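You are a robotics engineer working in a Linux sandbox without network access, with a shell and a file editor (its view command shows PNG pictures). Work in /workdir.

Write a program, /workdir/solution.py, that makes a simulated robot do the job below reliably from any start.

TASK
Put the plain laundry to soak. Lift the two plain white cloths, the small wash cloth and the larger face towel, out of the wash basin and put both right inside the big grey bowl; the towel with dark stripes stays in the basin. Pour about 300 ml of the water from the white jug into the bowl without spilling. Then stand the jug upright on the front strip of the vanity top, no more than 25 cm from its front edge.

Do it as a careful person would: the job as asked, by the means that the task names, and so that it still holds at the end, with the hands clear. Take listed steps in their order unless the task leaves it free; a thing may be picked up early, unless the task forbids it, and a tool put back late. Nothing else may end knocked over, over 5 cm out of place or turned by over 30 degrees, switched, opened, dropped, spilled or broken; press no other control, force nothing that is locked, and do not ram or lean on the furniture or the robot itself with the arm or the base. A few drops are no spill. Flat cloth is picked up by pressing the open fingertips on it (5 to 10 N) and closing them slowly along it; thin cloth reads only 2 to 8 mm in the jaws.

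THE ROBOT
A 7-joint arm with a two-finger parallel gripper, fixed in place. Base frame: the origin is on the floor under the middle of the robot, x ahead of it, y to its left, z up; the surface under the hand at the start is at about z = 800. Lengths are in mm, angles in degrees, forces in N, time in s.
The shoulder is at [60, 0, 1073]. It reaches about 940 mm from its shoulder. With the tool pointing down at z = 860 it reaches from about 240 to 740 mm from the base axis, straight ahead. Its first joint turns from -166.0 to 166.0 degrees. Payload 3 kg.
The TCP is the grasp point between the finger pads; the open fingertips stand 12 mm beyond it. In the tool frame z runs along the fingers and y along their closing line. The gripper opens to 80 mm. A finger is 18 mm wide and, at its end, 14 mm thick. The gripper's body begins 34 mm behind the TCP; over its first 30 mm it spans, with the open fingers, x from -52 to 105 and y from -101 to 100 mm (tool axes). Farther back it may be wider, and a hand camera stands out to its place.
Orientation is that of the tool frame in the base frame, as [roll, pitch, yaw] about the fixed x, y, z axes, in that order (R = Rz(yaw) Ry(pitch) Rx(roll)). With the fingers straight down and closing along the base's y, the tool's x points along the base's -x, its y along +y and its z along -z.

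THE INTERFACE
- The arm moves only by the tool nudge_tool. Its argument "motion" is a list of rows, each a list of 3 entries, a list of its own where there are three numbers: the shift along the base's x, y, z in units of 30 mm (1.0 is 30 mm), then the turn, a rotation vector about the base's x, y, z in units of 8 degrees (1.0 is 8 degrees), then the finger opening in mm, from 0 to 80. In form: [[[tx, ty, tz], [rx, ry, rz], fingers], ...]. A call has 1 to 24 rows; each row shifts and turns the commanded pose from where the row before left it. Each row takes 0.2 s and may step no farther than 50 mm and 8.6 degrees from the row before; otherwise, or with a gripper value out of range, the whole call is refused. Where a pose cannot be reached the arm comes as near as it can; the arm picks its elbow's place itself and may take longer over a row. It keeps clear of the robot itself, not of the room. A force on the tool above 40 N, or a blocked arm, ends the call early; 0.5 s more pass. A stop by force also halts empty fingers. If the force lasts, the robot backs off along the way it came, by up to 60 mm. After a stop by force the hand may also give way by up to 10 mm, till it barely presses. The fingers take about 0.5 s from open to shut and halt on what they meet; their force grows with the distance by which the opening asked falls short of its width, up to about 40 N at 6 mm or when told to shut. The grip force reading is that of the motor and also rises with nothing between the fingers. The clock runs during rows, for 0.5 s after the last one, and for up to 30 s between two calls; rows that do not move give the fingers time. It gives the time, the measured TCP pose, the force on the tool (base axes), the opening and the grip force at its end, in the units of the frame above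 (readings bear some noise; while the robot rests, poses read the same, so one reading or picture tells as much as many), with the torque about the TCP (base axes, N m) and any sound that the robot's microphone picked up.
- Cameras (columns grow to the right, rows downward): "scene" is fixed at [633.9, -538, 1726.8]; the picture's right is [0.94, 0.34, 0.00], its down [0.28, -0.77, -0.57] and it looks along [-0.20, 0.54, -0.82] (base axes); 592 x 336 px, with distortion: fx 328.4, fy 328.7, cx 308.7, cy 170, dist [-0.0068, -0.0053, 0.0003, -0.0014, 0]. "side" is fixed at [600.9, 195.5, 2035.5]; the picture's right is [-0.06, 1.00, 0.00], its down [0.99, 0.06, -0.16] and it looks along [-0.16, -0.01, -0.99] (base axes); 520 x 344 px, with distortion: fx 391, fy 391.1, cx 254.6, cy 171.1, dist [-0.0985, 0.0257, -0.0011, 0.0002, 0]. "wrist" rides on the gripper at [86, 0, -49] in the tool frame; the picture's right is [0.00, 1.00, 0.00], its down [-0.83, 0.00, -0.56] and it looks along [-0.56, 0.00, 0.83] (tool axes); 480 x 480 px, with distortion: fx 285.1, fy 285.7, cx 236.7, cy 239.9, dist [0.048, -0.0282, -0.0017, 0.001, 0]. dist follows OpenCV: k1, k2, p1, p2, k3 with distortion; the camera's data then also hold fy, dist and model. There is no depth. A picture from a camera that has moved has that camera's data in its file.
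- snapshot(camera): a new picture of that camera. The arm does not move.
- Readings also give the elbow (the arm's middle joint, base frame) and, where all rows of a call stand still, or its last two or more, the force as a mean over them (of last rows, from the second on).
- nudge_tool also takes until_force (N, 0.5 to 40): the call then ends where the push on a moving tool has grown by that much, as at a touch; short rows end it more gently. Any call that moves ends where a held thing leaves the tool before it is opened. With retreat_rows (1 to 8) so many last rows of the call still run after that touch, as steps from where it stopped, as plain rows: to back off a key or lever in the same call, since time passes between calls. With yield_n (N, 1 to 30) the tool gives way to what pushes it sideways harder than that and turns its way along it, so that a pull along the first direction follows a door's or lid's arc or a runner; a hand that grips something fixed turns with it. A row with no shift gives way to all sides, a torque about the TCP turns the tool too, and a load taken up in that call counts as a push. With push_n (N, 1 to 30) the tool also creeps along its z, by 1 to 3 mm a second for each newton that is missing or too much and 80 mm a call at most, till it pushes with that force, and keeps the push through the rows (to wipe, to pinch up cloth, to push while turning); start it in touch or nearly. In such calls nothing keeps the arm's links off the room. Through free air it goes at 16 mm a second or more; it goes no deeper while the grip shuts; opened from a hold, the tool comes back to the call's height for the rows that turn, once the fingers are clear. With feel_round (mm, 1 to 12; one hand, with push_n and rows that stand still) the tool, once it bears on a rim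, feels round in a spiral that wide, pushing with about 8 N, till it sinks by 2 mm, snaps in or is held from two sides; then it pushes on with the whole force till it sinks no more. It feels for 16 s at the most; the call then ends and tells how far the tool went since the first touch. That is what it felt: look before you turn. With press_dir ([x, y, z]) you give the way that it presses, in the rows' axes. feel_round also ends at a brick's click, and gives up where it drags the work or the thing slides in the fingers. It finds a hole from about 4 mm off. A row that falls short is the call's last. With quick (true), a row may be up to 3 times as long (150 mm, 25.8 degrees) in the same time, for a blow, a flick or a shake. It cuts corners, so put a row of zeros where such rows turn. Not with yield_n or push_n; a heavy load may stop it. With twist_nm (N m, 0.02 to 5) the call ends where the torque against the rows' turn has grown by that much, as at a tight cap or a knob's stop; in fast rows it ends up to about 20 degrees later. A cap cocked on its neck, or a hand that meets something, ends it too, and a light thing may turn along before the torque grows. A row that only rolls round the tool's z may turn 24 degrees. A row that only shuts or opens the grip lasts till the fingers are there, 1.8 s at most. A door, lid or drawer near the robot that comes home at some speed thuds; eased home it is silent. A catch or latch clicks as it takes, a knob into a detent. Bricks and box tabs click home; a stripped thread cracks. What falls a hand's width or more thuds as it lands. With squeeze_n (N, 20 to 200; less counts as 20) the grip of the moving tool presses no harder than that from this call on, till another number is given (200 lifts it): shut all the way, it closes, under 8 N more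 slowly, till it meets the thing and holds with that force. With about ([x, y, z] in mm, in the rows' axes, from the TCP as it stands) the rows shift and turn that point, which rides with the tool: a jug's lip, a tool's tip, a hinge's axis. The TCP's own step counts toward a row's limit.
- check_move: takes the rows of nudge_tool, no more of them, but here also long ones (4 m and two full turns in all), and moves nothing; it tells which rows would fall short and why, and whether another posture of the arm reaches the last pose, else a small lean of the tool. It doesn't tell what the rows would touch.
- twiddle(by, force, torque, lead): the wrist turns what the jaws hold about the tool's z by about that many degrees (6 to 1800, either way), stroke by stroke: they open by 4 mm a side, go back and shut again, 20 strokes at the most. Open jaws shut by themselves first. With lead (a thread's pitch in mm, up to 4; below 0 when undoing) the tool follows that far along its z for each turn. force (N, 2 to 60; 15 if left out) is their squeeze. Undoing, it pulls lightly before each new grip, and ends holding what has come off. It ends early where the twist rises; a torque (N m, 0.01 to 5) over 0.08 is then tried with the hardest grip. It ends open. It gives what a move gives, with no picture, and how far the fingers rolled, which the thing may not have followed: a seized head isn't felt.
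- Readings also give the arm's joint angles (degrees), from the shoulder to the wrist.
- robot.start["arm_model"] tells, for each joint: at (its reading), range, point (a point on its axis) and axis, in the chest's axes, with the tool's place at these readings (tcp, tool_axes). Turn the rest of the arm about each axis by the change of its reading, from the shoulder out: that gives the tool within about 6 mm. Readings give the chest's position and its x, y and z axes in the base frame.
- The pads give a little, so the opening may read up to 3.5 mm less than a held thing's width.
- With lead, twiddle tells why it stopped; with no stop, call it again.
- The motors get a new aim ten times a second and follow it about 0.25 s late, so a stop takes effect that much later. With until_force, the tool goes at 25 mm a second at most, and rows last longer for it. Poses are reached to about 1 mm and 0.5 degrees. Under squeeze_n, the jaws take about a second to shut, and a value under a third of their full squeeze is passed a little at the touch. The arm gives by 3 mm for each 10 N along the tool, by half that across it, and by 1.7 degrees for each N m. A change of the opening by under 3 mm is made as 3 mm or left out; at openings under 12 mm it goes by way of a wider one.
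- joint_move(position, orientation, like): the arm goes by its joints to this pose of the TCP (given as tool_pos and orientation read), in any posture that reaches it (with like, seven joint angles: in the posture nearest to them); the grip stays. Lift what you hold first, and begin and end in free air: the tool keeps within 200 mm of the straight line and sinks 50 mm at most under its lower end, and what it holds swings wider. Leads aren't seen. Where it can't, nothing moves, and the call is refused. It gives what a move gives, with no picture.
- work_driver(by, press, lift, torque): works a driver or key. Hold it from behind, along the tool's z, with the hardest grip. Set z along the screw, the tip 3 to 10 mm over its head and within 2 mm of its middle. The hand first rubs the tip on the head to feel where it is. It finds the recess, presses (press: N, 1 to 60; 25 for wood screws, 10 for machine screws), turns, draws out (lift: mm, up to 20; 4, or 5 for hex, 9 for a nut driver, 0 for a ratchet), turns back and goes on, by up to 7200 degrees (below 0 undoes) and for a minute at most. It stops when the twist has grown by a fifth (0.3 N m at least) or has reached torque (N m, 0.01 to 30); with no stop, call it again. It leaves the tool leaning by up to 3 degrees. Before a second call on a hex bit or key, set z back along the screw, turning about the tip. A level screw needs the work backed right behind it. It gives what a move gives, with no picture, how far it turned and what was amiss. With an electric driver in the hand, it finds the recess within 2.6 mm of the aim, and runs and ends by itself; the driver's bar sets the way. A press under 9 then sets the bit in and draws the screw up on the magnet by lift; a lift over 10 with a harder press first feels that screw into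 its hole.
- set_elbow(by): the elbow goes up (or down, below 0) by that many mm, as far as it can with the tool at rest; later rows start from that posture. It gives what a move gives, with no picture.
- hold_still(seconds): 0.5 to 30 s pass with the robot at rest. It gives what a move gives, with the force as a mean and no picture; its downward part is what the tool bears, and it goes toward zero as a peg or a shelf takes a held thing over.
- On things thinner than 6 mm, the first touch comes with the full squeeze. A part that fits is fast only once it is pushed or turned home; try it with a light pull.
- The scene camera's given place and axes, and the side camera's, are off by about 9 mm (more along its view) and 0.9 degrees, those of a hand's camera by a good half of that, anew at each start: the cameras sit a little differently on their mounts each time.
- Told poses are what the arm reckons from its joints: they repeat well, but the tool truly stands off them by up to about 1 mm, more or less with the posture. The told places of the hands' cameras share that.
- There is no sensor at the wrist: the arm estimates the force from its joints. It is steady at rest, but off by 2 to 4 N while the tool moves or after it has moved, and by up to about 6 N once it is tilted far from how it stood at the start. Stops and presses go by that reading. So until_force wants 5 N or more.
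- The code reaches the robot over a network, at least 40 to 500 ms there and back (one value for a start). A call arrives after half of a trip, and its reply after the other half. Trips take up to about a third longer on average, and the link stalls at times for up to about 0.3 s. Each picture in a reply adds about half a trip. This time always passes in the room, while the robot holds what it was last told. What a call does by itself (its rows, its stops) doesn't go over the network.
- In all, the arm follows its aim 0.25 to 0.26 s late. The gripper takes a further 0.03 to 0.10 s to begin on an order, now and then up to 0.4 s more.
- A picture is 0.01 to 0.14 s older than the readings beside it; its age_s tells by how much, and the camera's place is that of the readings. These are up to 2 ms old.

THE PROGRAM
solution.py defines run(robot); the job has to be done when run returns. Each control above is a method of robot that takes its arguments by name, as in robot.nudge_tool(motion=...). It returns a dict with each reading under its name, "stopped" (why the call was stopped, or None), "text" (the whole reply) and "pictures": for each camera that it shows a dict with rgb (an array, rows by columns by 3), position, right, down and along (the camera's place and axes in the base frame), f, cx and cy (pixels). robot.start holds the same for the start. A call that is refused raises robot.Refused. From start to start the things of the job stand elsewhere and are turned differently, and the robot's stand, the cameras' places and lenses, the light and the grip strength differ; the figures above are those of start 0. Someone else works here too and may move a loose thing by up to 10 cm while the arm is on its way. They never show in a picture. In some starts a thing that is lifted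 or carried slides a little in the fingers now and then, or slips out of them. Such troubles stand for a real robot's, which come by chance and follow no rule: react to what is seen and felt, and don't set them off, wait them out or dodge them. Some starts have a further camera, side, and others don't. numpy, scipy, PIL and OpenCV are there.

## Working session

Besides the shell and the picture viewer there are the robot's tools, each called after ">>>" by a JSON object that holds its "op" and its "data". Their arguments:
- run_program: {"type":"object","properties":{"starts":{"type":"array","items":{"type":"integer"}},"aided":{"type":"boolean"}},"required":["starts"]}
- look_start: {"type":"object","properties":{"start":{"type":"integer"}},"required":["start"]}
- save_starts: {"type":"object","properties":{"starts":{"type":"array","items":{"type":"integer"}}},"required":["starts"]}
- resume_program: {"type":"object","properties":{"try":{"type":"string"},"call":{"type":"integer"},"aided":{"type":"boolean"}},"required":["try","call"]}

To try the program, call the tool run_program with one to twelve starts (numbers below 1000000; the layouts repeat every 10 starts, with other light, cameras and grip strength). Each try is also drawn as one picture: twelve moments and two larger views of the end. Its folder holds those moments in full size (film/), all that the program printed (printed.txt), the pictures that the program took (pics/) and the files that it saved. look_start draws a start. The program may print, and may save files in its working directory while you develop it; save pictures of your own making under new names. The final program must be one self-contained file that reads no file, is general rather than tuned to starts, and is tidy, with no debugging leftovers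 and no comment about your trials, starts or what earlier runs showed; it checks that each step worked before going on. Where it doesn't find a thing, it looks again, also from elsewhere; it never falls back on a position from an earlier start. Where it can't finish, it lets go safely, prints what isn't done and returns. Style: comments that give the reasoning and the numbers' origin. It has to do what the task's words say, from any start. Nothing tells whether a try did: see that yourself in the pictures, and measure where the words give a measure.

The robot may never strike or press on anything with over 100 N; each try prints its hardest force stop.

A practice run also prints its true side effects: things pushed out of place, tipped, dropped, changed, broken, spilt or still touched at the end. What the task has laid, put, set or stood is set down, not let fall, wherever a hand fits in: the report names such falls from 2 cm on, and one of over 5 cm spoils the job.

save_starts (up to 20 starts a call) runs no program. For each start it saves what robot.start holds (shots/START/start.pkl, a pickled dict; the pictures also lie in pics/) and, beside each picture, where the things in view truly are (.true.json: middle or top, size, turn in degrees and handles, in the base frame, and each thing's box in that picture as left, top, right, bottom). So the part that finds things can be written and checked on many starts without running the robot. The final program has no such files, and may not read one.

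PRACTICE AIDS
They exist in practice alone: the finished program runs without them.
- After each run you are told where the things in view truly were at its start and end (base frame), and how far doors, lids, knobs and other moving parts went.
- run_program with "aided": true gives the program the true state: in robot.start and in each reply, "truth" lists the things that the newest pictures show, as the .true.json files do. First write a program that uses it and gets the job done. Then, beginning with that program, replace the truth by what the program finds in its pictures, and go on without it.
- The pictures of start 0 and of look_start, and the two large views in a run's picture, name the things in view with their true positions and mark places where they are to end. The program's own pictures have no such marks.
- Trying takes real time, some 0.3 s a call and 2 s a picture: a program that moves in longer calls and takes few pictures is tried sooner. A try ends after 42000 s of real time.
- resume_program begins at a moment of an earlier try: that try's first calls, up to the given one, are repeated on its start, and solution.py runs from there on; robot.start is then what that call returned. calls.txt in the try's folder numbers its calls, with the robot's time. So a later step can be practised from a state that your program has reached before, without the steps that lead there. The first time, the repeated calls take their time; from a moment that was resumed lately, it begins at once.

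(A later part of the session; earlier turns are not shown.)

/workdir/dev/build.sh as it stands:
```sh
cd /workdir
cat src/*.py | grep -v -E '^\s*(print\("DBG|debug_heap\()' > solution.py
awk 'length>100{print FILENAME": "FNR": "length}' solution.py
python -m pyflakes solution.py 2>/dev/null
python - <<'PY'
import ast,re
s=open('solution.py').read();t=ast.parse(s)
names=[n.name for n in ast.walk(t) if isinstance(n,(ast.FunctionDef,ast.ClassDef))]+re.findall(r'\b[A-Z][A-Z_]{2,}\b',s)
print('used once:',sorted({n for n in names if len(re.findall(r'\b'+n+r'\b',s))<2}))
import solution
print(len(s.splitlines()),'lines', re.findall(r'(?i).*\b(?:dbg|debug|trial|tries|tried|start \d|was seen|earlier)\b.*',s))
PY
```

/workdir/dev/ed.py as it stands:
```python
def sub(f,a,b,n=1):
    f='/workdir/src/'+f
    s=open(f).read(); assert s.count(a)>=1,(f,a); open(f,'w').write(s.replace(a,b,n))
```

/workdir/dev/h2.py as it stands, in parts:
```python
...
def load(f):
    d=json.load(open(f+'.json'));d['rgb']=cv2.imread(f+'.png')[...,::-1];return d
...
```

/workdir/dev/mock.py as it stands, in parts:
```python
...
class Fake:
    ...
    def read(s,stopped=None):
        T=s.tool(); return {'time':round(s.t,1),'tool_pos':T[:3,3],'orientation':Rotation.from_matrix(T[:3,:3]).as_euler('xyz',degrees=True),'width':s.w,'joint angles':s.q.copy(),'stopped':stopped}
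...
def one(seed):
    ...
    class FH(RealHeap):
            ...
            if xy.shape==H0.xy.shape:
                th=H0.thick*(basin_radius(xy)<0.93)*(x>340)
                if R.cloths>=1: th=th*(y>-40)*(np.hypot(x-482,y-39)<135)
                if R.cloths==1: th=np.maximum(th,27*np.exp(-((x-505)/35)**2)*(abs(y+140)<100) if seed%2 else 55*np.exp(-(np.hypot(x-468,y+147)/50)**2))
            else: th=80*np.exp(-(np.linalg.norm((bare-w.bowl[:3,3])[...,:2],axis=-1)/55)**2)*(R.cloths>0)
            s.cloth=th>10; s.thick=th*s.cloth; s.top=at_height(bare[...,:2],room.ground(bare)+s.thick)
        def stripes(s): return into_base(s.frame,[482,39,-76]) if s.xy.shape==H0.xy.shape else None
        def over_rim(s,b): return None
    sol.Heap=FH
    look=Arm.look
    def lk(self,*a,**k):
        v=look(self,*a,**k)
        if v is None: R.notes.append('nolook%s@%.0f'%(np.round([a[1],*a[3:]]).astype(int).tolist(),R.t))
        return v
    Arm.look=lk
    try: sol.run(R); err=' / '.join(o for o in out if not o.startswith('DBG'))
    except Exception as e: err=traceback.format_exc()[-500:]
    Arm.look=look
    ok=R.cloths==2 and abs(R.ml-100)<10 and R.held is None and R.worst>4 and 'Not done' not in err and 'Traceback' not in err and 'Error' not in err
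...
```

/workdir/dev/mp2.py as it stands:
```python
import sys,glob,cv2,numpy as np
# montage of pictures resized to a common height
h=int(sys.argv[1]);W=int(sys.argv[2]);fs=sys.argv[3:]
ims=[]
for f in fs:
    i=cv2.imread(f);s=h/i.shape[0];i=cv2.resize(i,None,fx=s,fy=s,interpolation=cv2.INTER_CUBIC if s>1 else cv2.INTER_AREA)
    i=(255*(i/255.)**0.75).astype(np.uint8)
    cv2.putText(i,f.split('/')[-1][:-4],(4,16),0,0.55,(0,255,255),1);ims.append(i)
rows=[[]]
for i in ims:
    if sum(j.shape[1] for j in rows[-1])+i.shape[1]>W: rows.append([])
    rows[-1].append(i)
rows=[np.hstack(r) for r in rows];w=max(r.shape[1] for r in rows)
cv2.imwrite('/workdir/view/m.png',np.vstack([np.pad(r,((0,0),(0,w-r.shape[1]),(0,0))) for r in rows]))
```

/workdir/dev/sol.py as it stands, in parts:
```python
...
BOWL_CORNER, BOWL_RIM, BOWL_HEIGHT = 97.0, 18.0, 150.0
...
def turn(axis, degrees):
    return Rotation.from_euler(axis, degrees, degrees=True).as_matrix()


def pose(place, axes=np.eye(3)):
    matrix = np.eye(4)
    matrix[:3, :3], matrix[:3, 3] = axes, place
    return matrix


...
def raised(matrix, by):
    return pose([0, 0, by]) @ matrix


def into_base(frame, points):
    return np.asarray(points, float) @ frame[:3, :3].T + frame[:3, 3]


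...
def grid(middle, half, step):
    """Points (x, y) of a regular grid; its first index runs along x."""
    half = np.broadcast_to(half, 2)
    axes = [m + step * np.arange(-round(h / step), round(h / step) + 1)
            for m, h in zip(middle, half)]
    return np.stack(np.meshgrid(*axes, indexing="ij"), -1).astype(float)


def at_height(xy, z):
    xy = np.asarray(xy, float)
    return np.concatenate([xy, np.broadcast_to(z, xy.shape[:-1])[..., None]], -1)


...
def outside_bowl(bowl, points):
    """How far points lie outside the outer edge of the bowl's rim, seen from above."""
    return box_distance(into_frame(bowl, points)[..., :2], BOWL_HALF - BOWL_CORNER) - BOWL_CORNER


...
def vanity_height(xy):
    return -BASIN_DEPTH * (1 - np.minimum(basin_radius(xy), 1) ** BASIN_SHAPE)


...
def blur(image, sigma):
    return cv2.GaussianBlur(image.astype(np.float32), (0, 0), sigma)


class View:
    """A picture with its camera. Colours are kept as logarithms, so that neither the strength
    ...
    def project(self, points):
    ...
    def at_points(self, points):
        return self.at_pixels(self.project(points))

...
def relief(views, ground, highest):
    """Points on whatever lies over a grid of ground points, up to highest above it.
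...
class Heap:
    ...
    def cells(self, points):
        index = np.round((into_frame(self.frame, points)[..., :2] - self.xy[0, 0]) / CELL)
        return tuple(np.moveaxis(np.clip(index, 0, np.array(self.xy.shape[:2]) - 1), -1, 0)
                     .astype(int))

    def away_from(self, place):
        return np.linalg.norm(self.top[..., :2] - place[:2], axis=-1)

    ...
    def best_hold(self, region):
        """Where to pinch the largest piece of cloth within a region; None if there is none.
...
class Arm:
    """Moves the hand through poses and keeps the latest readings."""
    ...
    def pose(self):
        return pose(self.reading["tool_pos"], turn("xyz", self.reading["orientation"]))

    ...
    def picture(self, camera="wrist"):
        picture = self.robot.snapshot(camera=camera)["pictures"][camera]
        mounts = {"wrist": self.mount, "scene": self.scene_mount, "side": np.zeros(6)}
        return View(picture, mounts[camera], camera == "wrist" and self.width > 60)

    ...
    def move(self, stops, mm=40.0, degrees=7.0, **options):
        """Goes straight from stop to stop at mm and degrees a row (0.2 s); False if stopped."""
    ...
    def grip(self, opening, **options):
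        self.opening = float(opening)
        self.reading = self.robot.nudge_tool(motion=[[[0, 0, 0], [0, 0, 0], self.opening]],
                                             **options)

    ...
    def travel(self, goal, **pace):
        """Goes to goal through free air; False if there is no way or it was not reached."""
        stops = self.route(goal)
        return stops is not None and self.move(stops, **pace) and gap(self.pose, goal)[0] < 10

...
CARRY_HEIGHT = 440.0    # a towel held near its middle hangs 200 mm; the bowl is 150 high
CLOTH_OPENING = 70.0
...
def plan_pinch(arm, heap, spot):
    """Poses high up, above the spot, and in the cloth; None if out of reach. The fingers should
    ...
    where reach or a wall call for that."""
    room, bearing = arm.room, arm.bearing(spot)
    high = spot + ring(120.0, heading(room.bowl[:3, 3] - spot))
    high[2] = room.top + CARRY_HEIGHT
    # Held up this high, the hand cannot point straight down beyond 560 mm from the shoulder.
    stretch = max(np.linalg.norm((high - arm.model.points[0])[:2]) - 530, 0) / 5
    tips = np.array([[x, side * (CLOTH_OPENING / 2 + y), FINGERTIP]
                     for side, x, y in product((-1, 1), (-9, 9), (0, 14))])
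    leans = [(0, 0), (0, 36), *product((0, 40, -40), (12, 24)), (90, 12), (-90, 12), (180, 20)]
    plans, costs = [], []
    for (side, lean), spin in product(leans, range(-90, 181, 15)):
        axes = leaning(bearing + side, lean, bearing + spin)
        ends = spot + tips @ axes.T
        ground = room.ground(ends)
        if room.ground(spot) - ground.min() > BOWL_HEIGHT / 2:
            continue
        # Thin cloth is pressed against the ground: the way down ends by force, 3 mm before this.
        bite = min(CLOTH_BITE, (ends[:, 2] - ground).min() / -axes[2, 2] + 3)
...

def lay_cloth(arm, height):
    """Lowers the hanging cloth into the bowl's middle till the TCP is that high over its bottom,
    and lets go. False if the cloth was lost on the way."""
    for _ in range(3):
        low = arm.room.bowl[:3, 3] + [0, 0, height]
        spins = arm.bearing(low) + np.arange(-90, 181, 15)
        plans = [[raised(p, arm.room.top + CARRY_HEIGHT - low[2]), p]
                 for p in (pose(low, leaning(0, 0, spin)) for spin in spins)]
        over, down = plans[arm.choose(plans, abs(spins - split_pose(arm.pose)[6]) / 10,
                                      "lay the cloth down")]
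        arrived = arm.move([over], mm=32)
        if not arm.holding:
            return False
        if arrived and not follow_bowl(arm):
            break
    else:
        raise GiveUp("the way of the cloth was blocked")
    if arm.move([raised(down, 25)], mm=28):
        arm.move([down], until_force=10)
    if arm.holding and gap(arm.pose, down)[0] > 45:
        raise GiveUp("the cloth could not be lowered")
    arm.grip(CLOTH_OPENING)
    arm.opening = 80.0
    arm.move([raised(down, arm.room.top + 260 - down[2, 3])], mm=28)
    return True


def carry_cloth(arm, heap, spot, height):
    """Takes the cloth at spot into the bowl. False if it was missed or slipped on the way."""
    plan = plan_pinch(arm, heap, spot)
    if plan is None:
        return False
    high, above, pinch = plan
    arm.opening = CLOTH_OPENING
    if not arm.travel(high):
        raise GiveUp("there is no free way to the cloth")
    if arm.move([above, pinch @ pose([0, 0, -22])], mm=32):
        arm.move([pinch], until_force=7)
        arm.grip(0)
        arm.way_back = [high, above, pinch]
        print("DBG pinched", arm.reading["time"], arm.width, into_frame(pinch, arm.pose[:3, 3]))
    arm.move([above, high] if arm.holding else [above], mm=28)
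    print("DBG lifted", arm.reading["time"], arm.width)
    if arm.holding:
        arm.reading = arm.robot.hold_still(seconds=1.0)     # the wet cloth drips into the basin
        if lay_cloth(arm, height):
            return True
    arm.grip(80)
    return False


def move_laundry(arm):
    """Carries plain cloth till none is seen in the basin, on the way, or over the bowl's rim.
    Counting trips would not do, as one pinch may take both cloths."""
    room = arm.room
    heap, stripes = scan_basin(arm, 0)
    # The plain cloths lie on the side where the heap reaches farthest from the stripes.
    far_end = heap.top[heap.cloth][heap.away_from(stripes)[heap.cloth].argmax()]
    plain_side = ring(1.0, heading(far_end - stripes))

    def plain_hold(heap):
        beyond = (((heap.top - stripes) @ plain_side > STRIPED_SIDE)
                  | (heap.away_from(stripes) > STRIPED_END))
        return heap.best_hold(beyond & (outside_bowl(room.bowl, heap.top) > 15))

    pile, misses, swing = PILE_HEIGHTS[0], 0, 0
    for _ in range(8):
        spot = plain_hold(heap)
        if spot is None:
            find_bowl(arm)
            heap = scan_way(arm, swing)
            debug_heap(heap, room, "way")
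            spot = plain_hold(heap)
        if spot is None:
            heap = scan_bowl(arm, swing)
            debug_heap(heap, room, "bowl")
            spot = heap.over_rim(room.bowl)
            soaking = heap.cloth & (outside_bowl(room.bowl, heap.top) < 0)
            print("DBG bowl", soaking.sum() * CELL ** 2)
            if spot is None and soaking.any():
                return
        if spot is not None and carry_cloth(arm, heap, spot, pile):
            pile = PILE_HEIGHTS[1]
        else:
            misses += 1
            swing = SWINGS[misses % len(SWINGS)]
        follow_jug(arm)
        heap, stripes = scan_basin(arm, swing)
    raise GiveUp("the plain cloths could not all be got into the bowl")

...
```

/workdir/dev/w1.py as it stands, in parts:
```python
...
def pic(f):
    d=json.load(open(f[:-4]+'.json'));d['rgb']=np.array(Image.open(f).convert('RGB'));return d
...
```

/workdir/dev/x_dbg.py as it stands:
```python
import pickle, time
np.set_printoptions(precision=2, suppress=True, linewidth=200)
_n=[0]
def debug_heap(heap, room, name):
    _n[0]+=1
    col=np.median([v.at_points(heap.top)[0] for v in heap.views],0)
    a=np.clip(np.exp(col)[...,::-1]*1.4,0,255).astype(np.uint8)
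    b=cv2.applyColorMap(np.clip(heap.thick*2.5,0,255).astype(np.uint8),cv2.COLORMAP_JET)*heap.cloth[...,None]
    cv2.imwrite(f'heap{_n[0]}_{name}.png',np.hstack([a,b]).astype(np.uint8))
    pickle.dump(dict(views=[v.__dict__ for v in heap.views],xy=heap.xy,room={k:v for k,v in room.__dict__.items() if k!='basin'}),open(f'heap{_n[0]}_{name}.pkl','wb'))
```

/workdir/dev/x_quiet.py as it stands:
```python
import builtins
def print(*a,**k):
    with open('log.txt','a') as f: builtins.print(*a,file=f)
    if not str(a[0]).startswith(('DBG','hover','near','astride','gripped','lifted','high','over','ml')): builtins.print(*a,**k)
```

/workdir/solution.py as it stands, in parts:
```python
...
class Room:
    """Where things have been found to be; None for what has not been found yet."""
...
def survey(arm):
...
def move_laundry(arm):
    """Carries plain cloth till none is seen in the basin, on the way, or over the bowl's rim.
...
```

>>> {"op": "resume_program", "data": {"try": "036_start124", "call": 35, "aided": true}}

```text
start 124: the program ran to its end; ended at 93 s after 15 calls; force stops 0; side effects: none; picture: runs/039_start124/film.png
truly, at the start (base frame, mm): small wash cloth middle [781.0, 55.0, 707.0], its own corners [[742.0, -47.0, 750.0], [818.0, 0.0, 714.0], [779.0, 165.0, 686.0], [814.0, 166.0, 685.0]], 26% lying open; soaking bowl middle [433.0, -228.0, 866.0], turned -95.0 degrees; white face towel middle [774.0, 104.0, 713.0], its own corners [[885.0, 146.0, 748.0], [789.0, 172.0, 697.0], [636.0, 94.0, 710.0], [656.0, 154.0, 703.0]], 21% lying open; white jug middle [392.0, 117.0, 864.0], turned -6.0 degrees; front strip of the vanity top top [403.0, 25.0, 791.0], turned -95.0 degrees
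truly, at the end (base frame, mm): small wash cloth middle [439.0, -247.0, 819.0], its own corners [[396.0, -250.0, 798.0], [481.0, -260.0, 814.0], [406.0, -198.0, 798.0], [449.0, -217.0, 797.0]], 15% lying open; soaking bowl middle [433.0, -228.0, 866.0], turned -95.0 degrees; white face towel middle [440.0, -207.0, 830.0], its own corners [[481.0, -244.0, 802.0], [406.0, -177.0, 797.0], [422.0, -156.0, 809.0], [390.0, -266.0, 801.0]], 16% lying open; white jug middle [392.0, 117.0, 864.0], turned -6.0 degrees; front strip of the vanity top top [403.0, 25.0, 791.0], turned -95.0 degrees; rubber basin plug middle [556.0, -393.0, 807.0], turned -95.0 degrees; bar of soap middle [541.0, -492.0, 816.0], turned -95.0 degrees; soap dish middle [541.0, -492.0, 803.0], turned -95.0 degrees; shower cap packet middle [664.0, -419.0, 801.0], turned -103.0 degrees
up 75.4 [431.9, -229.0, 957.6] [-179.9, -0.1, -151.2] 80.2 [0.2, 1.1, -0.3] None
back 77.2 [486.6, -200.4, 961.1] [179.9, -0.1, -151.6] 80.2 [-1.2, -0.3, -1.2] None
home 79.2 [433.1, -229.8, 960.8] [180.0, 0.2, -151.6] 80.2 [-0.2, 1.2, -0.9] None
spin+ 82.2 [433.5, -230.3, 960.7] [-180.0, 0.1, 148.3] 80.2 [-1.0, -0.1, 0.6] None
spin- 87.1 [433.0, -229.4, 961.5] [-179.8, -0.1, -91.2] 80.2 [1.0, 0.0, 1.1] None
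home 90.1 [433.3, -230.1, 960.7] [179.9, 0.2, -151.5] 80.2 [-1.7, 1.1, -0.6] None
260 92.1 [432.8, -229.9, 1050.9] [179.7, -0.1, -151.8] 80.2 [-1.4, 0.6, -0.7] None
```

```bash
cd /workdir && python dev/mp2.py 330 1400 $(ls runs/038_start124/pics/*_wrist.png | tail -7)
```

```text
ls: cannot access 'runs/038_start124/pics/*_wrist.png': No such file or directory
Traceback (most recent call last):
  File "/workdir/dev/mp2.py", line 13, in <module>
    rows=[np.hstack(r) for r in rows];w=max(r.shape[1] for r in rows)
          ~~~~~~~~~^^^
ValueError: need at least one array to concatenate
```

View /workdir/view/m.png

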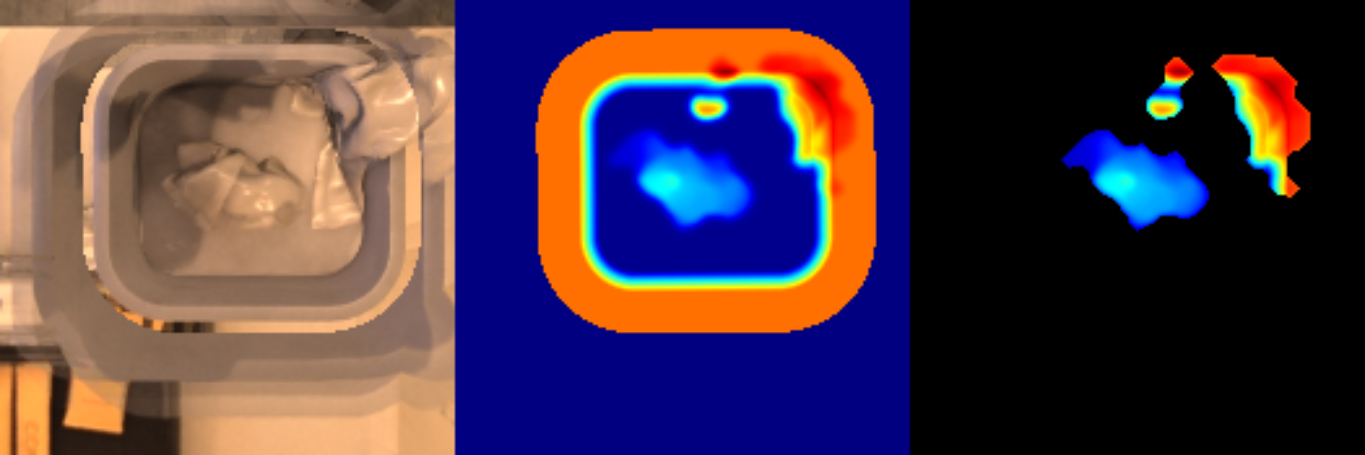

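```bash
cd /workdir && python dev/mp2.py 330 1400 $(ls runs/039_start124/pics/*_wrist.png | tail -7)
```

```text
(no output)
```

View /workdir/view/m.png

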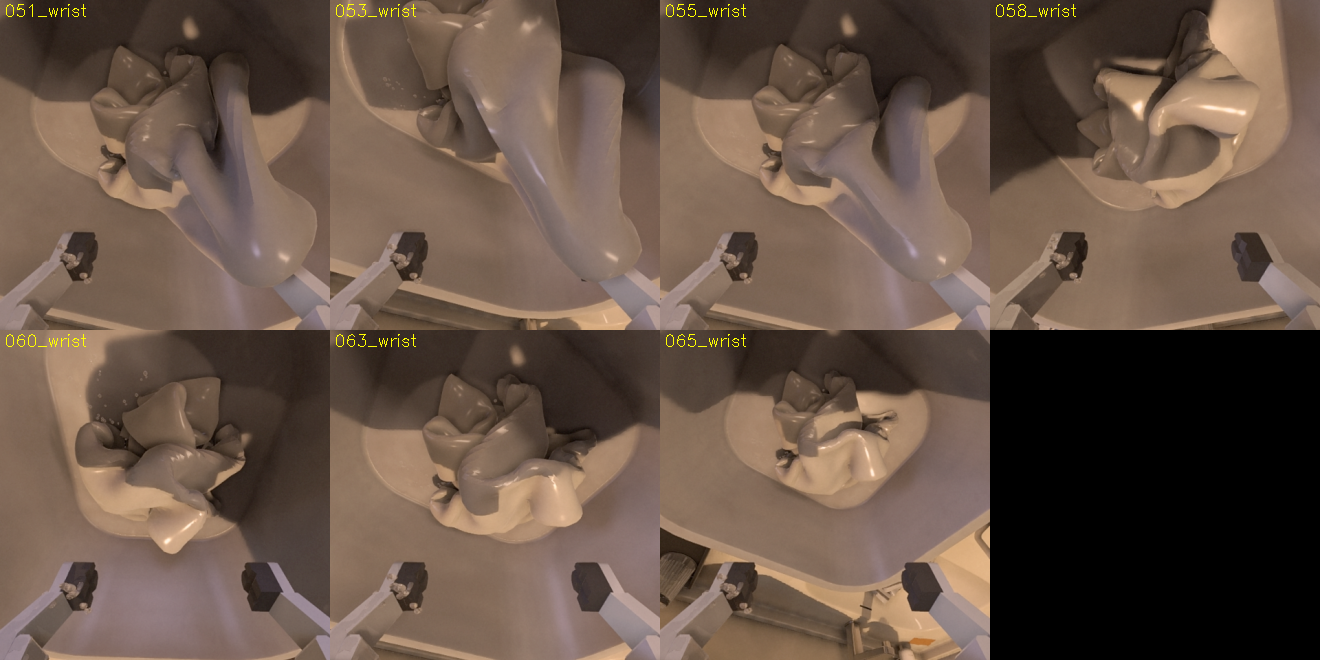

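```bash
cd /workdir && bash dev/build.sh > /dev/null; cat > dev/r2.py <<'EOF'
import sys;sys.path.insert(0,'dev')
from w1 import *
import cv2
from itertools import product
CAM=S.pose(S.CAMERA_PLACE,S.turn('y',-S.CAMERA_LEAN)@S.turn('z',90))
def pts(y,zs): return np.array([[[x,side*yy,z] for x,yy in y for z in zs] for side in (-1,1)],float)
PAD=pts([(-5,40),(0,40),(5,40),(9,43),(9,47)],(-6,-2,2,6))
SH=pts([(0,50),(6,50),(6,54)],(-24,-28,-32))
def ev(f,m,draw=False):
    v=S.View(pic(f),m,True);hand=v.told@np.linalg.inv(CAM)
    a=np.median(v.at_points(S.into_base(hand,PAD))[0].mean(-1),1);b=np.median(v.at_points(S.into_base(hand,SH))[0].mean(-1),1)
    if draw:
        im=pic(f)['rgb'].copy()
        for P,c in ((PAD,(255,0,0)),(SH,(0,255,0))):
            for p in v.project(S.into_base(hand,P)).reshape(-1,2):cv2.circle(im,tuple(map(int,p)),1,c,-1)
        return im[280:]
    return a,b,np.median(v.log.mean(-1))
if __name__=='__main__':
  ims=[];R=[]
  for p in sorted(glob.glob('/tmp/wl/035*.pkl')+glob.glob('/tmp/wl/018*.pkl')+glob.glob('/tmp/wl/01[24]*.pkl')):
    g=pickle.load(open(p,'rb'));f,m=g[-1][0][0],g[-1][0][4]
    ims.append(ev(f,m,True))
    for f in sorted(glob.glob(f[:-13]+'*_wrist.png')):
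        j=json.load(open(f[:-4]+'.json'))
        if j['position'][2]>1150 and not(abs(j['along'][2]+.83)<0.04 and '000_' not in f):
            a,b,c=ev(f,m);R.append((*a,*b,c,f))
  Image.fromarray(np.vstack([np.hstack(ims[i:i+3]) for i in range(20,35,3)])).save('view/m.png')
  A=np.array([r[:5] for r in R]);print(len(A))
  pc=[0,1,50,95,99,100]
  print('abs',np.percentile(A[:,:2].max(1),pc).round(2))
  print('vs shank',np.percentile((A[:,:2]-A[:,2:4]).max(1),pc).round(2))
  print('vs median',np.percentile(A[:,:2].max(1)-A[:,4],pc).round(2))
  m=np.array([-3.1,-3.55,-9.75,-0.32,-0.04,-0.12])
  for f in sorted(glob.glob('runs/039_start124/pics/*_wrist.png'))[-7:]+sorted(glob.glob('runs/037_start124/pics/*_wrist.png'))[-2:]:
    a,b,c=ev(f,m);print(f[-25:],a.round(2),(a-b).round(2),(a-c).round(2))
EOF
python dev/r2.py
```

```text
583
abs [2.94 3.03 3.46 3.77 4.05 4.86]
vs shank [-1.29 -1.13 -0.8  -0.32  0.26  1.11]
vs median [-1.33 -1.27 -0.91 -0.61 -0.32  0.33]
art124/pics/051_wrist.png [3.52 4.58] [-0.7   0.03] [-0.84  0.22]
art124/pics/053_wrist.png [3.54 4.62] [-0.74 -0.03] [-0.94  0.14]
art124/pics/055_wrist.png [3.59 4.68] [-0.69  0.07] [-0.84  0.26]
art124/pics/058_wrist.png [3.37 3.61] [-0.77 -0.81] [-1.06 -0.82]
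art124/pics/060_wrist.png [3.52 3.49] [-0.66 -0.85] [-0.9  -0.93]
art124/pics/063_wrist.png [3.59 3.7 ] [-0.77 -0.95] [-0.88 -0.78]
art124/pics/065_wrist.png [3.6  3.67] [-0.69 -1.  ] [-0.89 -0.83]
art124/pics/055_wrist.png [3.77 4.77] [-0.68 -0.04] [-0.84  0.17]
art124/pics/058_wrist.png [3.54 3.63] [-0.74 -1.01] [-0.9  -0.81]
```

View /workdir/view/m.png

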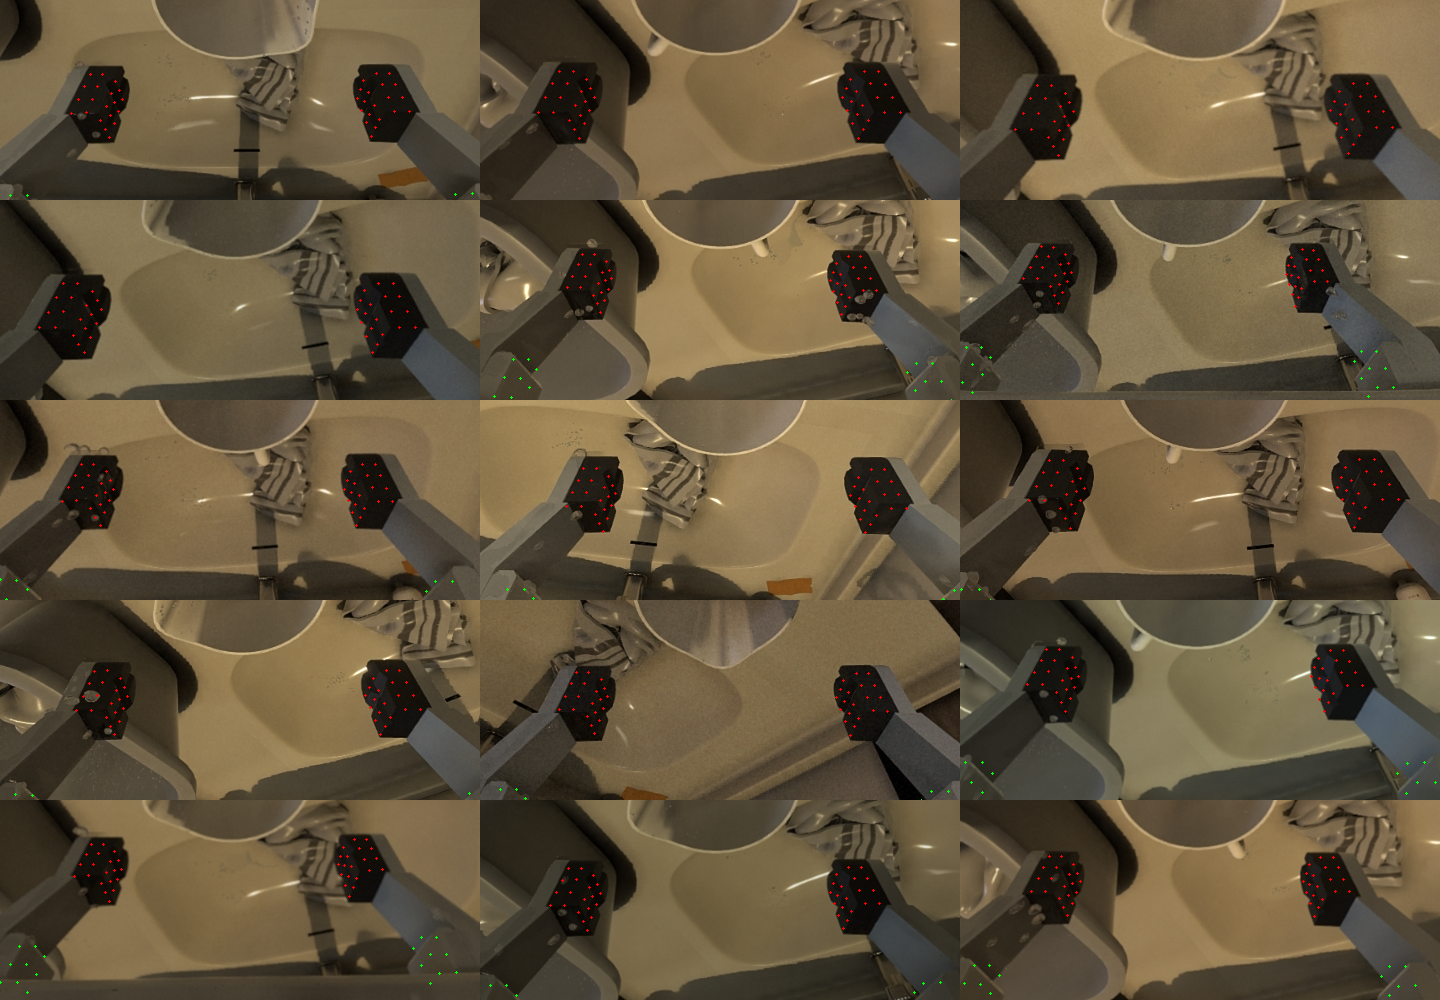

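```bash
cd /workdir && cat > dev/r3.py <<'EOF'
import sys;sys.path.insert(0,'/workdir/dev')
import mock,sol,pickle
from mock import *
ims=[]
for k in (2,3):
    heap,spot,room,reading,mount,sm=pickle.load(open(f'/tmp/plan{k}.pkl','rb'))
    bare=into_base(room.vanity,at_height(heap.xy,vanity_height(heap.xy)))
    P=relief(heap.views,bare,200)
    d=room.bowl[:3,3]-spot;d[2]=0;d/=np.linalg.norm(d);e=np.cross([0,0,1],d)
    u=(P-spot)@d;v=(P-spot)@e;z=P[:,2]-room.top
    a=np.zeros((440,440,3),np.uint8);b=a.copy()
    for ui,vi,zi in zip(u,v,z):
        c=tuple(map(int,cv2.applyColorMap(np.uint8([[np.clip(zi*1.3,0,255)]]),cv2.COLORMAP_JET)[0,0]))
        cv2.circle(a,(int(120+2*ui),int(220+2*vi)),3,c,-1)
        if abs(vi)<30:cv2.circle(b,(int(120+2*ui),int(420-2*zi)),1,(255,255,255),-1)
    cv2.line(b,(102,120),(138,120),(0,255,0),2);cv2.line(b,(138,120),(184,420),(0,255,0),2)
    g=grid([0,0],110,0.5)[:440,:440];pts=spot+(g[...,1:]+50)*d+g[...,:1]*e
    c=np.clip(np.exp(heap.views[1].at_points(pts)[0])[...,::-1]*1.6,0,255).astype(np.uint8)
    ims.append(np.hstack([c,a,b]))
cv2.imwrite('view/m.png',np.vstack(ims))
EOF
python dev/r3.py
```

```text
(no output)
```

View /workdir/view/m.png

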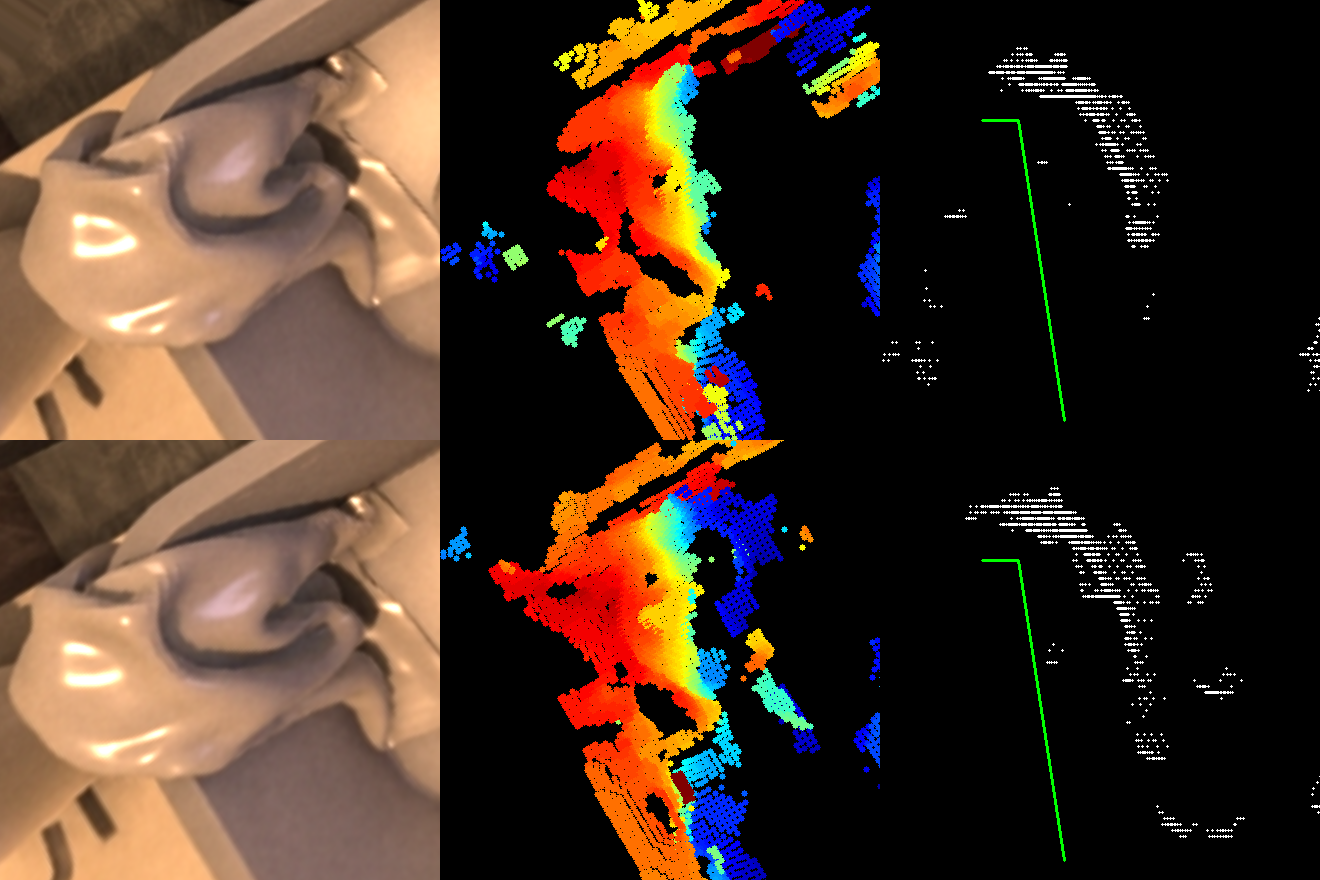

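```bash
cd /workdir && cp -r src dev/src_036 && ls src && grep -n "def best_hold" -A32 src/*.py | cut -d- -f3- && grep -n "def plan_pinch" -A135 src/*.py | grep -n "DBG\|debug_heap"
```

```text
a_head.py
b_vision.py
c_heap.py
d_arm.py
e_survey.py
f_laundry.py
g_water.py
h_run.py
src/c_heap.py:93:    def best_hold(self, region):
        """Where to pinch the largest piece of cloth within a region; None if there is none.
        That is at its thickest, where the uppermost cloth lies, and near its middle, so that the
        cloth hangs short."""
        labels, _ = ndimage.label(ndimage.binary_opening(self.cloth & region, iterations=5))
        piece = (labels > 0) & (labels == np.bincount(labels[labels > 0], minlength=1).argmax())
        print("DBG piece", piece.sum() * CELL ** 2, (self.cloth & region).sum() * CELL ** 2, self.cloth.sum() * CELL ** 2)
        if piece.sum() * CELL ** 2 < LEAST_PIECE:
            return None
        middle = np.average(self.top[piece], axis=0, weights=self.thick[piece])
        worth = np.where(piece, blur(self.thick, 4.0) - 0.25 * self.away_from(middle), -np.inf)
        return self.top[np.unravel_index(worth.argmax(), worth.shape)]

    def over_rim(self, bowl):
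        """The middle of a stretch of the bowl's rim that cloth hangs over, or None. A bare rim
        shows edges that run along it, of strength 0.6 to 0.9; folds give 0.3 at the most."""
        line = bowl_outline(BOWL_RIM / 2)
        across = np.gradient(line, axis=0)[:, ::-1] * [0.5, -0.5]
        band = into_base(bowl, at_height(line + np.arange(-18, 19, 3)[:, None, None] * across,
                                         BOWL_HEIGHT))
        along = edge_field(self.views, band).real[2:-2]
        along[along == 0] = 0.8         # behind the fingers in all views
        along = ndimage.gaussian_filter1d(along.mean(0), 8, mode="wrap")
        print("DBG rim", along.min())
        if along.min() > 0.42:
            return None
        middle = ndimage.gaussian_filter1d(along, 20, mode="wrap").argmin()
        return self.top[self.cells(band[len(band) // 2, middle])]


35:src/f_laundry.py-86-    print("DBG pinch", into_frame(room.vanity, [spot, plans[rated.argmin()][2][:3, 3]]).ravel(), (room.vanity[:3, :3].T @ plans[rated.argmin()][2][:3, 1:3]).T.ravel())
79:src/f_laundry.py-130-        print("DBG pinched", arm.reading["time"], arm.width, into_frame(pinch, arm.pose[:3, 3]))
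81:src/f_laundry.py-132-    print("DBG lifted", arm.reading["time"], arm.width)
110:src/f_laundry.py-161-            debug_heap(heap, room, "way")
114:src/f_laundry.py-165-            debug_heap(heap, room, "bowl")
117:src/f_laundry.py-168-            print("DBG bowl", soaking.sum() * CELL ** 2)
```

```bash
cd /workdir && python - <<'EOF'
import sys;sys.path.insert(0,'dev')
from ed import sub
sub('c_heap.py','''    def best_hold(self, region):
        """Where to pinch the largest piece of cloth within a region; None if there is none.
        That is at its thickest, where the uppermost cloth lies, and near its middle, so that the
        cloth hangs short."""
''','''    def best_spots(self, region, height, middle):
        """Up to six places to pinch within a region, 20 mm apart, the best first: high, where the
        uppermost cloth lies, and near the middle, so that the cloth hangs short."""
        worth = np.where(region, height - 0.25 * self.away_from(middle), -np.inf)
        spots = []
        while len(spots) < 6 and np.isfinite(worth.max()):
            spots.append(self.top[np.unravel_index(worth.argmax(), worth.shape)])
            worth[self.away_from(spots[-1]) < 20] = -np.inf
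        return spots

    def spots_within(self, region):
        """Places to pinch the largest piece of cloth within a region, if there is any."""
''')
sub('c_heap.py','''            return None
        middle = np.average(self.top[piece], axis=0, weights=self.thick[piece])
        worth = np.where(piece, blur(self.thick, 4.0) - 0.25 * self.away_from(middle), -np.inf)
        return self.top[np.unravel_index(worth.argmax(), worth.shape)]

    def over_rim(self, bowl):
        """The middle of a stretch of the bowl's rim that cloth hangs over, or None. A bare rim
        shows edges that run along it, of strength 0.6 to 0.9; folds give 0.3 at the most."""
''','''            return []
        middle = np.average(self.top[piece], axis=0, weights=self.thick[piece])
        return self.best_spots(piece, blur(self.thick, 4.0), middle)

    def spots_over_rim(self, bowl):
        """Places to pinch cloth that hangs over the bowl's rim, if there is any. A bare rim
        shows edges that run along it, of strength 0.6 to 0.9; folds give 0.3 at the most."""
''')
sub('c_heap.py','''            return None
        middle = ndimage.gaussian_filter1d(along, 20, mode="wrap").argmin()
        return self.top[self.cells(band[len(band) // 2, middle])]
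''','''            return []
        middle = band[len(band) // 2, ndimage.gaussian_filter1d(along, 20, mode="wrap").argmin()]
        # On the rim or just inside it, so that what the pinch wrings out runs into the bowl.
        arch = self.top[..., 2] - middle[2]
        near = (self.away_from(middle) < 50) & (outside_bowl(bowl, self.top) < -BOWL_RIM / 2)
        return self.best_spots(near & (arch > -20), arch, middle)
''')
sub('f_laundry.py','''    leans = [(0, 0), (0, 36), *product((0, 40, -40), (12, 24)), (90, 12), (-90, 12), (180, 20)]
''','''    leans = [(0, 0), (0, 36), *product((0, 40, -40, 180), (12, 24)),
             *product((90, -90, 135, -135), [12])]
''')
sub('f_laundry.py','''def lay_cloth(arm, height):''','''def pads_bare(arm):
    """Whether the hand camera sees both pads of the open hand. They are black, about 0.4 times as
    bright as the rest of the picture; cloth over them is at least as bright as that."""
    view = arm.picture()
    faces = list(product([(-5, 40), (0, 40), (5, 40), (9, 43), (9, 47)], (-6, -2, 2, 6)))
    pads = [[[x, side * y, z] for (x, y), z in faces] for side in (-1, 1)]
    light = np.median(view.at_points(into_base(arm.pose, pads))[0].mean(-1), axis=1)
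    print("DBG pads", np.exp(light - np.median(view.log.mean(-1))))
    return np.exp(light.max() - np.median(view.log.mean(-1))) < 0.67


def leave_cloth(arm, over):
    """Opens the hand and draws it out of the bowl. A fold may stay hooked on a pad's shoulder; a
    twist at the rim's height sheds it. Only high up does the hand turn aside, so that a fold
    hooked unseen slides off by its own weight while it still hangs inside."""
    arm.grip(CLOTH_OPENING)
    arm.opening = 80.0
    clear = raised(over, BOWL_HEIGHT + 20 - CARRY_HEIGHT)
    arm.move([clear], mm=28)
    for twist in (60, -60, 120, -120):
        if pads_bare(arm):
            break
        arm.travel(clear @ pose([0, 0, 0], turn("z", twist)))
    arm.move([over], mm=28)


def lay_cloth(arm, height):''')
sub('f_laundry.py','''    arm.grip(CLOTH_OPENING)
    arm.opening = 80.0
    arm.move([raised(down, arm.room.top + 260 - down[2, 3])], mm=28)
    return True
''','''    leave_cloth(arm, over)
    return True
''')
sub('f_laundry.py','''def carry_cloth(arm, heap, spot, height):
    """Takes the cloth at spot into the bowl. False if it was missed or slipped on the way."""
    plan = plan_pinch(arm, heap, spot)
''','''def carry_cloth(arm, heap, spots, height):
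    """Takes the cloth into the bowl, by the first of the spots that is within reach. False if it
    was missed or slipped on the way."""
    plan = next(filter(None, (plan_pinch(arm, heap, spot) for spot in spots)), None)
''')
s=open('src/f_laundry.py').read()
i=s.index('def move_laundry');t=s[i:]
t=t.replace('plain_hold','plain_spots').replace('heap.best_hold','heap.spots_within').replace('heap.over_rim','heap.spots_over_rim')
t=t.replace('spot is not None and carry_cloth(arm, heap, spot,','spots and carry_cloth(arm, heap, spots,').replace('spot is None','not spots').replace(' spot = ',' spots = ')
open('src/f_laundry.py','w').write(s[:i]+t);print(t)
m=open('dev/mock.py').read()
m=m.replace("def over_rim(s,b): return None","def spots_over_rim(s,b): return []").replace("    sol.Heap=FH\n","    sol.Heap=FH\n    pb=iter([seed%3>0,seed%6>0]*9); sol.pads_bare=lambda a:next(pb)\n")
open('dev/mock.py','w').write(m)
EOF
cat src/*.py dev/x_dbg.py > dev/sol.py; cat > dev/r4.py <<'EOF'
import sys;sys.path.insert(0,'/workdir/dev')
import mock,sol,pickle
from mock import *
sol.print=print
mock.STARTS=[pickle.load(open(f'/workdir/shots/124/start.pkl','rb'))]*10
for k in (2,3):
    heap,spot,room,reading,mount,sm=pickle.load(open(f'/tmp/plan{k}.pkl','rb'))
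    R=Fake(0);arm=Arm(R,room);arm.reading=reading
    for s in heap.spots_over_rim(room.bowl):
        print('SPOT',s-[0,0,room.top],outside_bowl(room.bowl,s),sol.plan_pinch(arm,heap,s) is not None)
EOF
python dev/r4.py
```

```text
def move_laundry(arm):
    """Carries plain cloth till none is seen in the basin, on the way, or over the bowl's rim.
    Counting trips would not do, as one pinch may take both cloths."""
    room = arm.room
    heap, stripes = scan_basin(arm, 0)
    # The plain cloths lie on the side where the heap reaches farthest from the stripes.
    far_end = heap.top[heap.cloth][heap.away_from(stripes)[heap.cloth].argmax()]
    plain_side = ring(1.0, heading(far_end - stripes))

    def plain_spots(heap):
        beyond = (((heap.top - stripes) @ plain_side > STRIPED_SIDE)
                  | (heap.away_from(stripes) > STRIPED_END))
        return heap.spots_within(beyond & (outside_bowl(room.bowl, heap.top) > 15))

    pile, misses, swing = PILE_HEIGHTS[0], 0, 0
    for _ in range(8):
        spots = plain_spots(heap)
        if not spots:
            find_bowl(arm)
            heap = scan_way(arm, swing)
            debug_heap(heap, room, "way")
            spots = plain_spots(heap)
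        if not spots:
            heap = scan_bowl(arm, swing)
            debug_heap(heap, room, "bowl")
            spots = heap.spots_over_rim(room.bowl)
            soaking = heap.cloth & (outside_bowl(room.bowl, heap.top) < 0)
            print("DBG bowl", soaking.sum() * CELL ** 2)
            if not spots and soaking.any():
                return
        if spots and carry_cloth(arm, heap, spots, pile):
            pile = PILE_HEIGHTS[1]
        else:
            misses += 1
            swing = SWINGS[misses % len(SWINGS)]
        follow_jug(arm)
        heap, stripes = scan_basin(arm, swing)
    raise GiveUp("the plain cloths could not all be got into the bowl")



DBG rim -0.13983108423740606
DBG rate 26 78 -72.42218175537234 15.40445827332158 22.60084930120346
DBG rate 26 78 -72.42218175537234 15.40445827332158 22.60084930120346
DBG pinch [  69.23 -313.63  191.69   58.52 -311.    166.92] [ 0.46  0.88 -0.11 -0.4   0.1  -0.91]
SPOT [331.72 -89.25 191.69] -32.53980460665072 True
DBG rate 40 72 -57.545726062641535 8.272495348119719 37.10121789555984
DBG rate 40 72 -57.545726062641535 8.272495348119719 37.10121789555984
DBG pinch [  87.23 -301.63  183.68   84.35 -297.41  159.63] [ 0.66  0.75  0.05 -0.12  0.17 -0.98]
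SPOT [350.59 -78.68 183.68] -32.850109015856134 True
DBG rate 10 56 -20.492286284187173 6.028640601785725 35.17582060334109
DBG rate 10 56 -20.492286284187173 6.028640601785725 35.17582060334109
DBG pinch [  66.23 -292.63  171.59   65.8  -292.93  169.13] [ 0.62  0.76 -0.2  -0.17 -0.12 -0.98]
SPOT [330.35 -68.08 171.59] -14.44005021692169 True
DBG rate 28 50 -27.205482570471105 6.420431823010205 43.02826550742955
DBG rate 28 50 -27.205482570471105 6.420431823010205 43.02826550742955
DBG pinch [ 108.23 -295.63  174.35  108.23 -295.63  159.  ] [-0.99 -0.1   0.    0.    0.   -1.  ]
SPOT [371.99 -74.32 174.35] -32.50163244368383 True
DBG rate 28 56 -5.067306056857376 3.6682637995085656 43.00005263692924
DBG rate 28 56 -5.067306056857376 3.6682637995085656 43.00005263692924
DBG pinch [  93.23 -280.63  165.79   93.23 -280.63  159.  ] [-0.99 -0.15  0.    0.    0.   -1.  ]
SPOT [358.2  -58.2  165.79] -15.05748470266498 True
DBG rate 24 100 -11.808548760047945 13.96055384364243 27.080858092127215
DBG rate 24 100 -11.808548760047945 13.96055384364243 27.080858092127215
DBG pinch [  51.23 -322.63  168.27   48.5  -321.82  161.88] [ 0.28  0.96  0.   -0.39  0.12 -0.91]
SPOT [313.08 -96.84 168.27] -23.887903826851016 True
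DBG rim -0.09863476891908678
DBG rate 28 76 -77.38056536342188 15.918944242879235 23.21660383268113
DBG rate 28 76 -77.38056536342188 15.918944242879235 23.21660383268113
DBG pinch [  72.21 -314.12  191.72   61.48 -311.5   166.92] [ 0.46  0.88 -0.11 -0.4   0.1  -0.91]
SPOT [334.65 -89.97 191.72] -32.5515419728699 True
DBG rate 40 76 -59.33499772585648 3.830712711385189 43.17923540233053
DBG rate 40 76 -59.33499772585648 3.830712711385189 43.17923540233053
DBG pinch [  93.21 -302.12  184.66   93.21 -302.12  159.  ] [-1.   -0.08  0.    0.    0.   -1.  ]
SPOT [356.52 -79.62 184.66] -32.68343779977879 True
DBG rate 10 48 -38.881194830876964 5.428092135637968 34.363379629336464
DBG rate 10 48 -38.881194830876964 5.428092135637968 34.363379629336464
DBG pinch [  63.21 -296.12  176.89   61.85 -297.05  169.13] [ 0.63  0.75 -0.2  -0.17 -0.12 -0.98]
SPOT [327.07 -71.33 176.89] -12.90431499157026 True
DBG rate 26 44 -22.860378332454502 7.5225083791413 43.00004756191629
DBG rate 26 44 -22.860378332454502 7.5225083791413 43.00004756191629
DBG pinch [ 114.21 -299.12  173.28  114.21 -299.12  159.  ] [ 0.94  0.35  0.    0.    0.   -1.  ]
SPOT [377.69 -78.25 173.28] -33.27077454093461 True
DBG rate 34 71 -28.732059161627973 5.2762785271169435 43.000052487124094
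DBG rate 34 71 -28.732059161627973 5.2762785271169435 43.000052487124094
DBG pinch [ 105.21 -281.12  167.29  105.21 -281.12  159.  ] [-0.99  0.11  0.    0.    0.   -1.  ]
SPOT [370.1  -59.61 167.29] -14.75656222365879 True
DBG rate 16 78 -12.326666355615274 5.981400711935805 33.98888191648989
DBG rate 16 78 -12.326666355615274 5.981400711935805 33.98888191648989
DBG pinch [  51.21 -314.12  170.53   49.71 -313.72  163.25] [ 0.49  0.87 -0.05 -0.2   0.05 -0.98]
SPOT [313.72 -88.35 170.53] -17.212160280759534 True
```

```bash
cd /workdir && cat > dev/probe_rel2.py <<'EOF'
def run(robot):
    heap,spot,room,reading,mount,sm=None,None,Room(),None,np.array([-3.1,-3.55,-9.75,-0.32,-0.04,-0.12]),None
    room.top=790.9
    room.bowl=pose([433,-228,room.top],turn('z',-95));room.jug=pose([370.7,118,room.top],turn('z',175))
    room.vanity=room.bowl@np.linalg.inv(pose([178,-443,0],turn('z',-90)))
    arm=Arm(robot,room);arm.mount=mount;arm.opening=0.
    leave_cloth(arm,raised(arm.pose,room.top+CARRY_HEIGHT-arm.pose[2,3]))
    print(pads_bare(arm))
EOF
cat src/*.py dev/x_dbg.py dev/probe_rel2.py > solution.py
cat > dev/probe_rim.py <<'EOF'
def run(robot):
    import traceback
    room = Room(); arm = Arm(robot, room)
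    try:
        survey(arm)
        move_laundry(arm)
    except Exception as e:
        print('DBG',traceback.format_exc()); print('FAILED',repr(e))
    print('done',arm.reading['time'])
EOF
```

```text
(no output)
```

>>> {"op": "resume_program", "data": {"try": "036_start124", "call": 35, "aided": true}}

```text
start 124: the program ran to its end; ended at 83 s after 7 calls; force stops 0; side effects: none; picture: runs/040_start124/film.png
truly, at the start (base frame, mm): small wash cloth middle [781.0, 55.0, 707.0], its own corners [[742.0, -47.0, 750.0], [818.0, 0.0, 714.0], [779.0, 165.0, 686.0], [814.0, 166.0, 685.0]], 26% lying open; soaking bowl middle [433.0, -228.0, 866.0], turned -95.0 degrees; white face towel middle [774.0, 104.0, 713.0], its own corners [[885.0, 146.0, 748.0], [789.0, 172.0, 697.0], [636.0, 94.0, 710.0], [656.0, 154.0, 703.0]], 21% lying open; white jug middle [392.0, 117.0, 864.0], turned -6.0 degrees; front strip of the vanity top top [403.0, 25.0, 791.0], turned -95.0 degrees
truly, at the end (base frame, mm): small wash cloth middle [439.0, -247.0, 819.0], its own corners [[396.0, -250.0, 798.0], [481.0, -260.0, 815.0], [406.0, -198.0, 798.0], [449.0, -217.0, 798.0]], 15% lying open; soaking bowl middle [433.0, -228.0, 866.0], turned -95.0 degrees; white face towel middle [440.0, -204.0, 827.0], its own corners [[481.0, -244.0, 802.0], [410.0, -183.0, 798.0], [421.0, -162.0, 809.0], [390.0, -266.0, 801.0]], 16% lying open; white jug middle [392.0, 117.0, 864.0], turned -6.0 degrees; front strip of the vanity top top [403.0, 25.0, 791.0], turned -95.0 degrees
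DBG pads [0.44 1.27]
DBG pads [0.33 0.44]
DBG pads [0.42 0.44]
True
```

```bash
cd /workdir && cat src/*.py dev/x_dbg.py dev/x_quiet.py dev/probe_rim.py | sed 's/plain_side = ring(1.0, heading(far_end - stripes))/plain_side = -room.vanity[:3, 1]/' > solution.py; grep -n "plain_side =" solution.py
```

```text
1265:    plain_side = -room.vanity[:3, 1]
```

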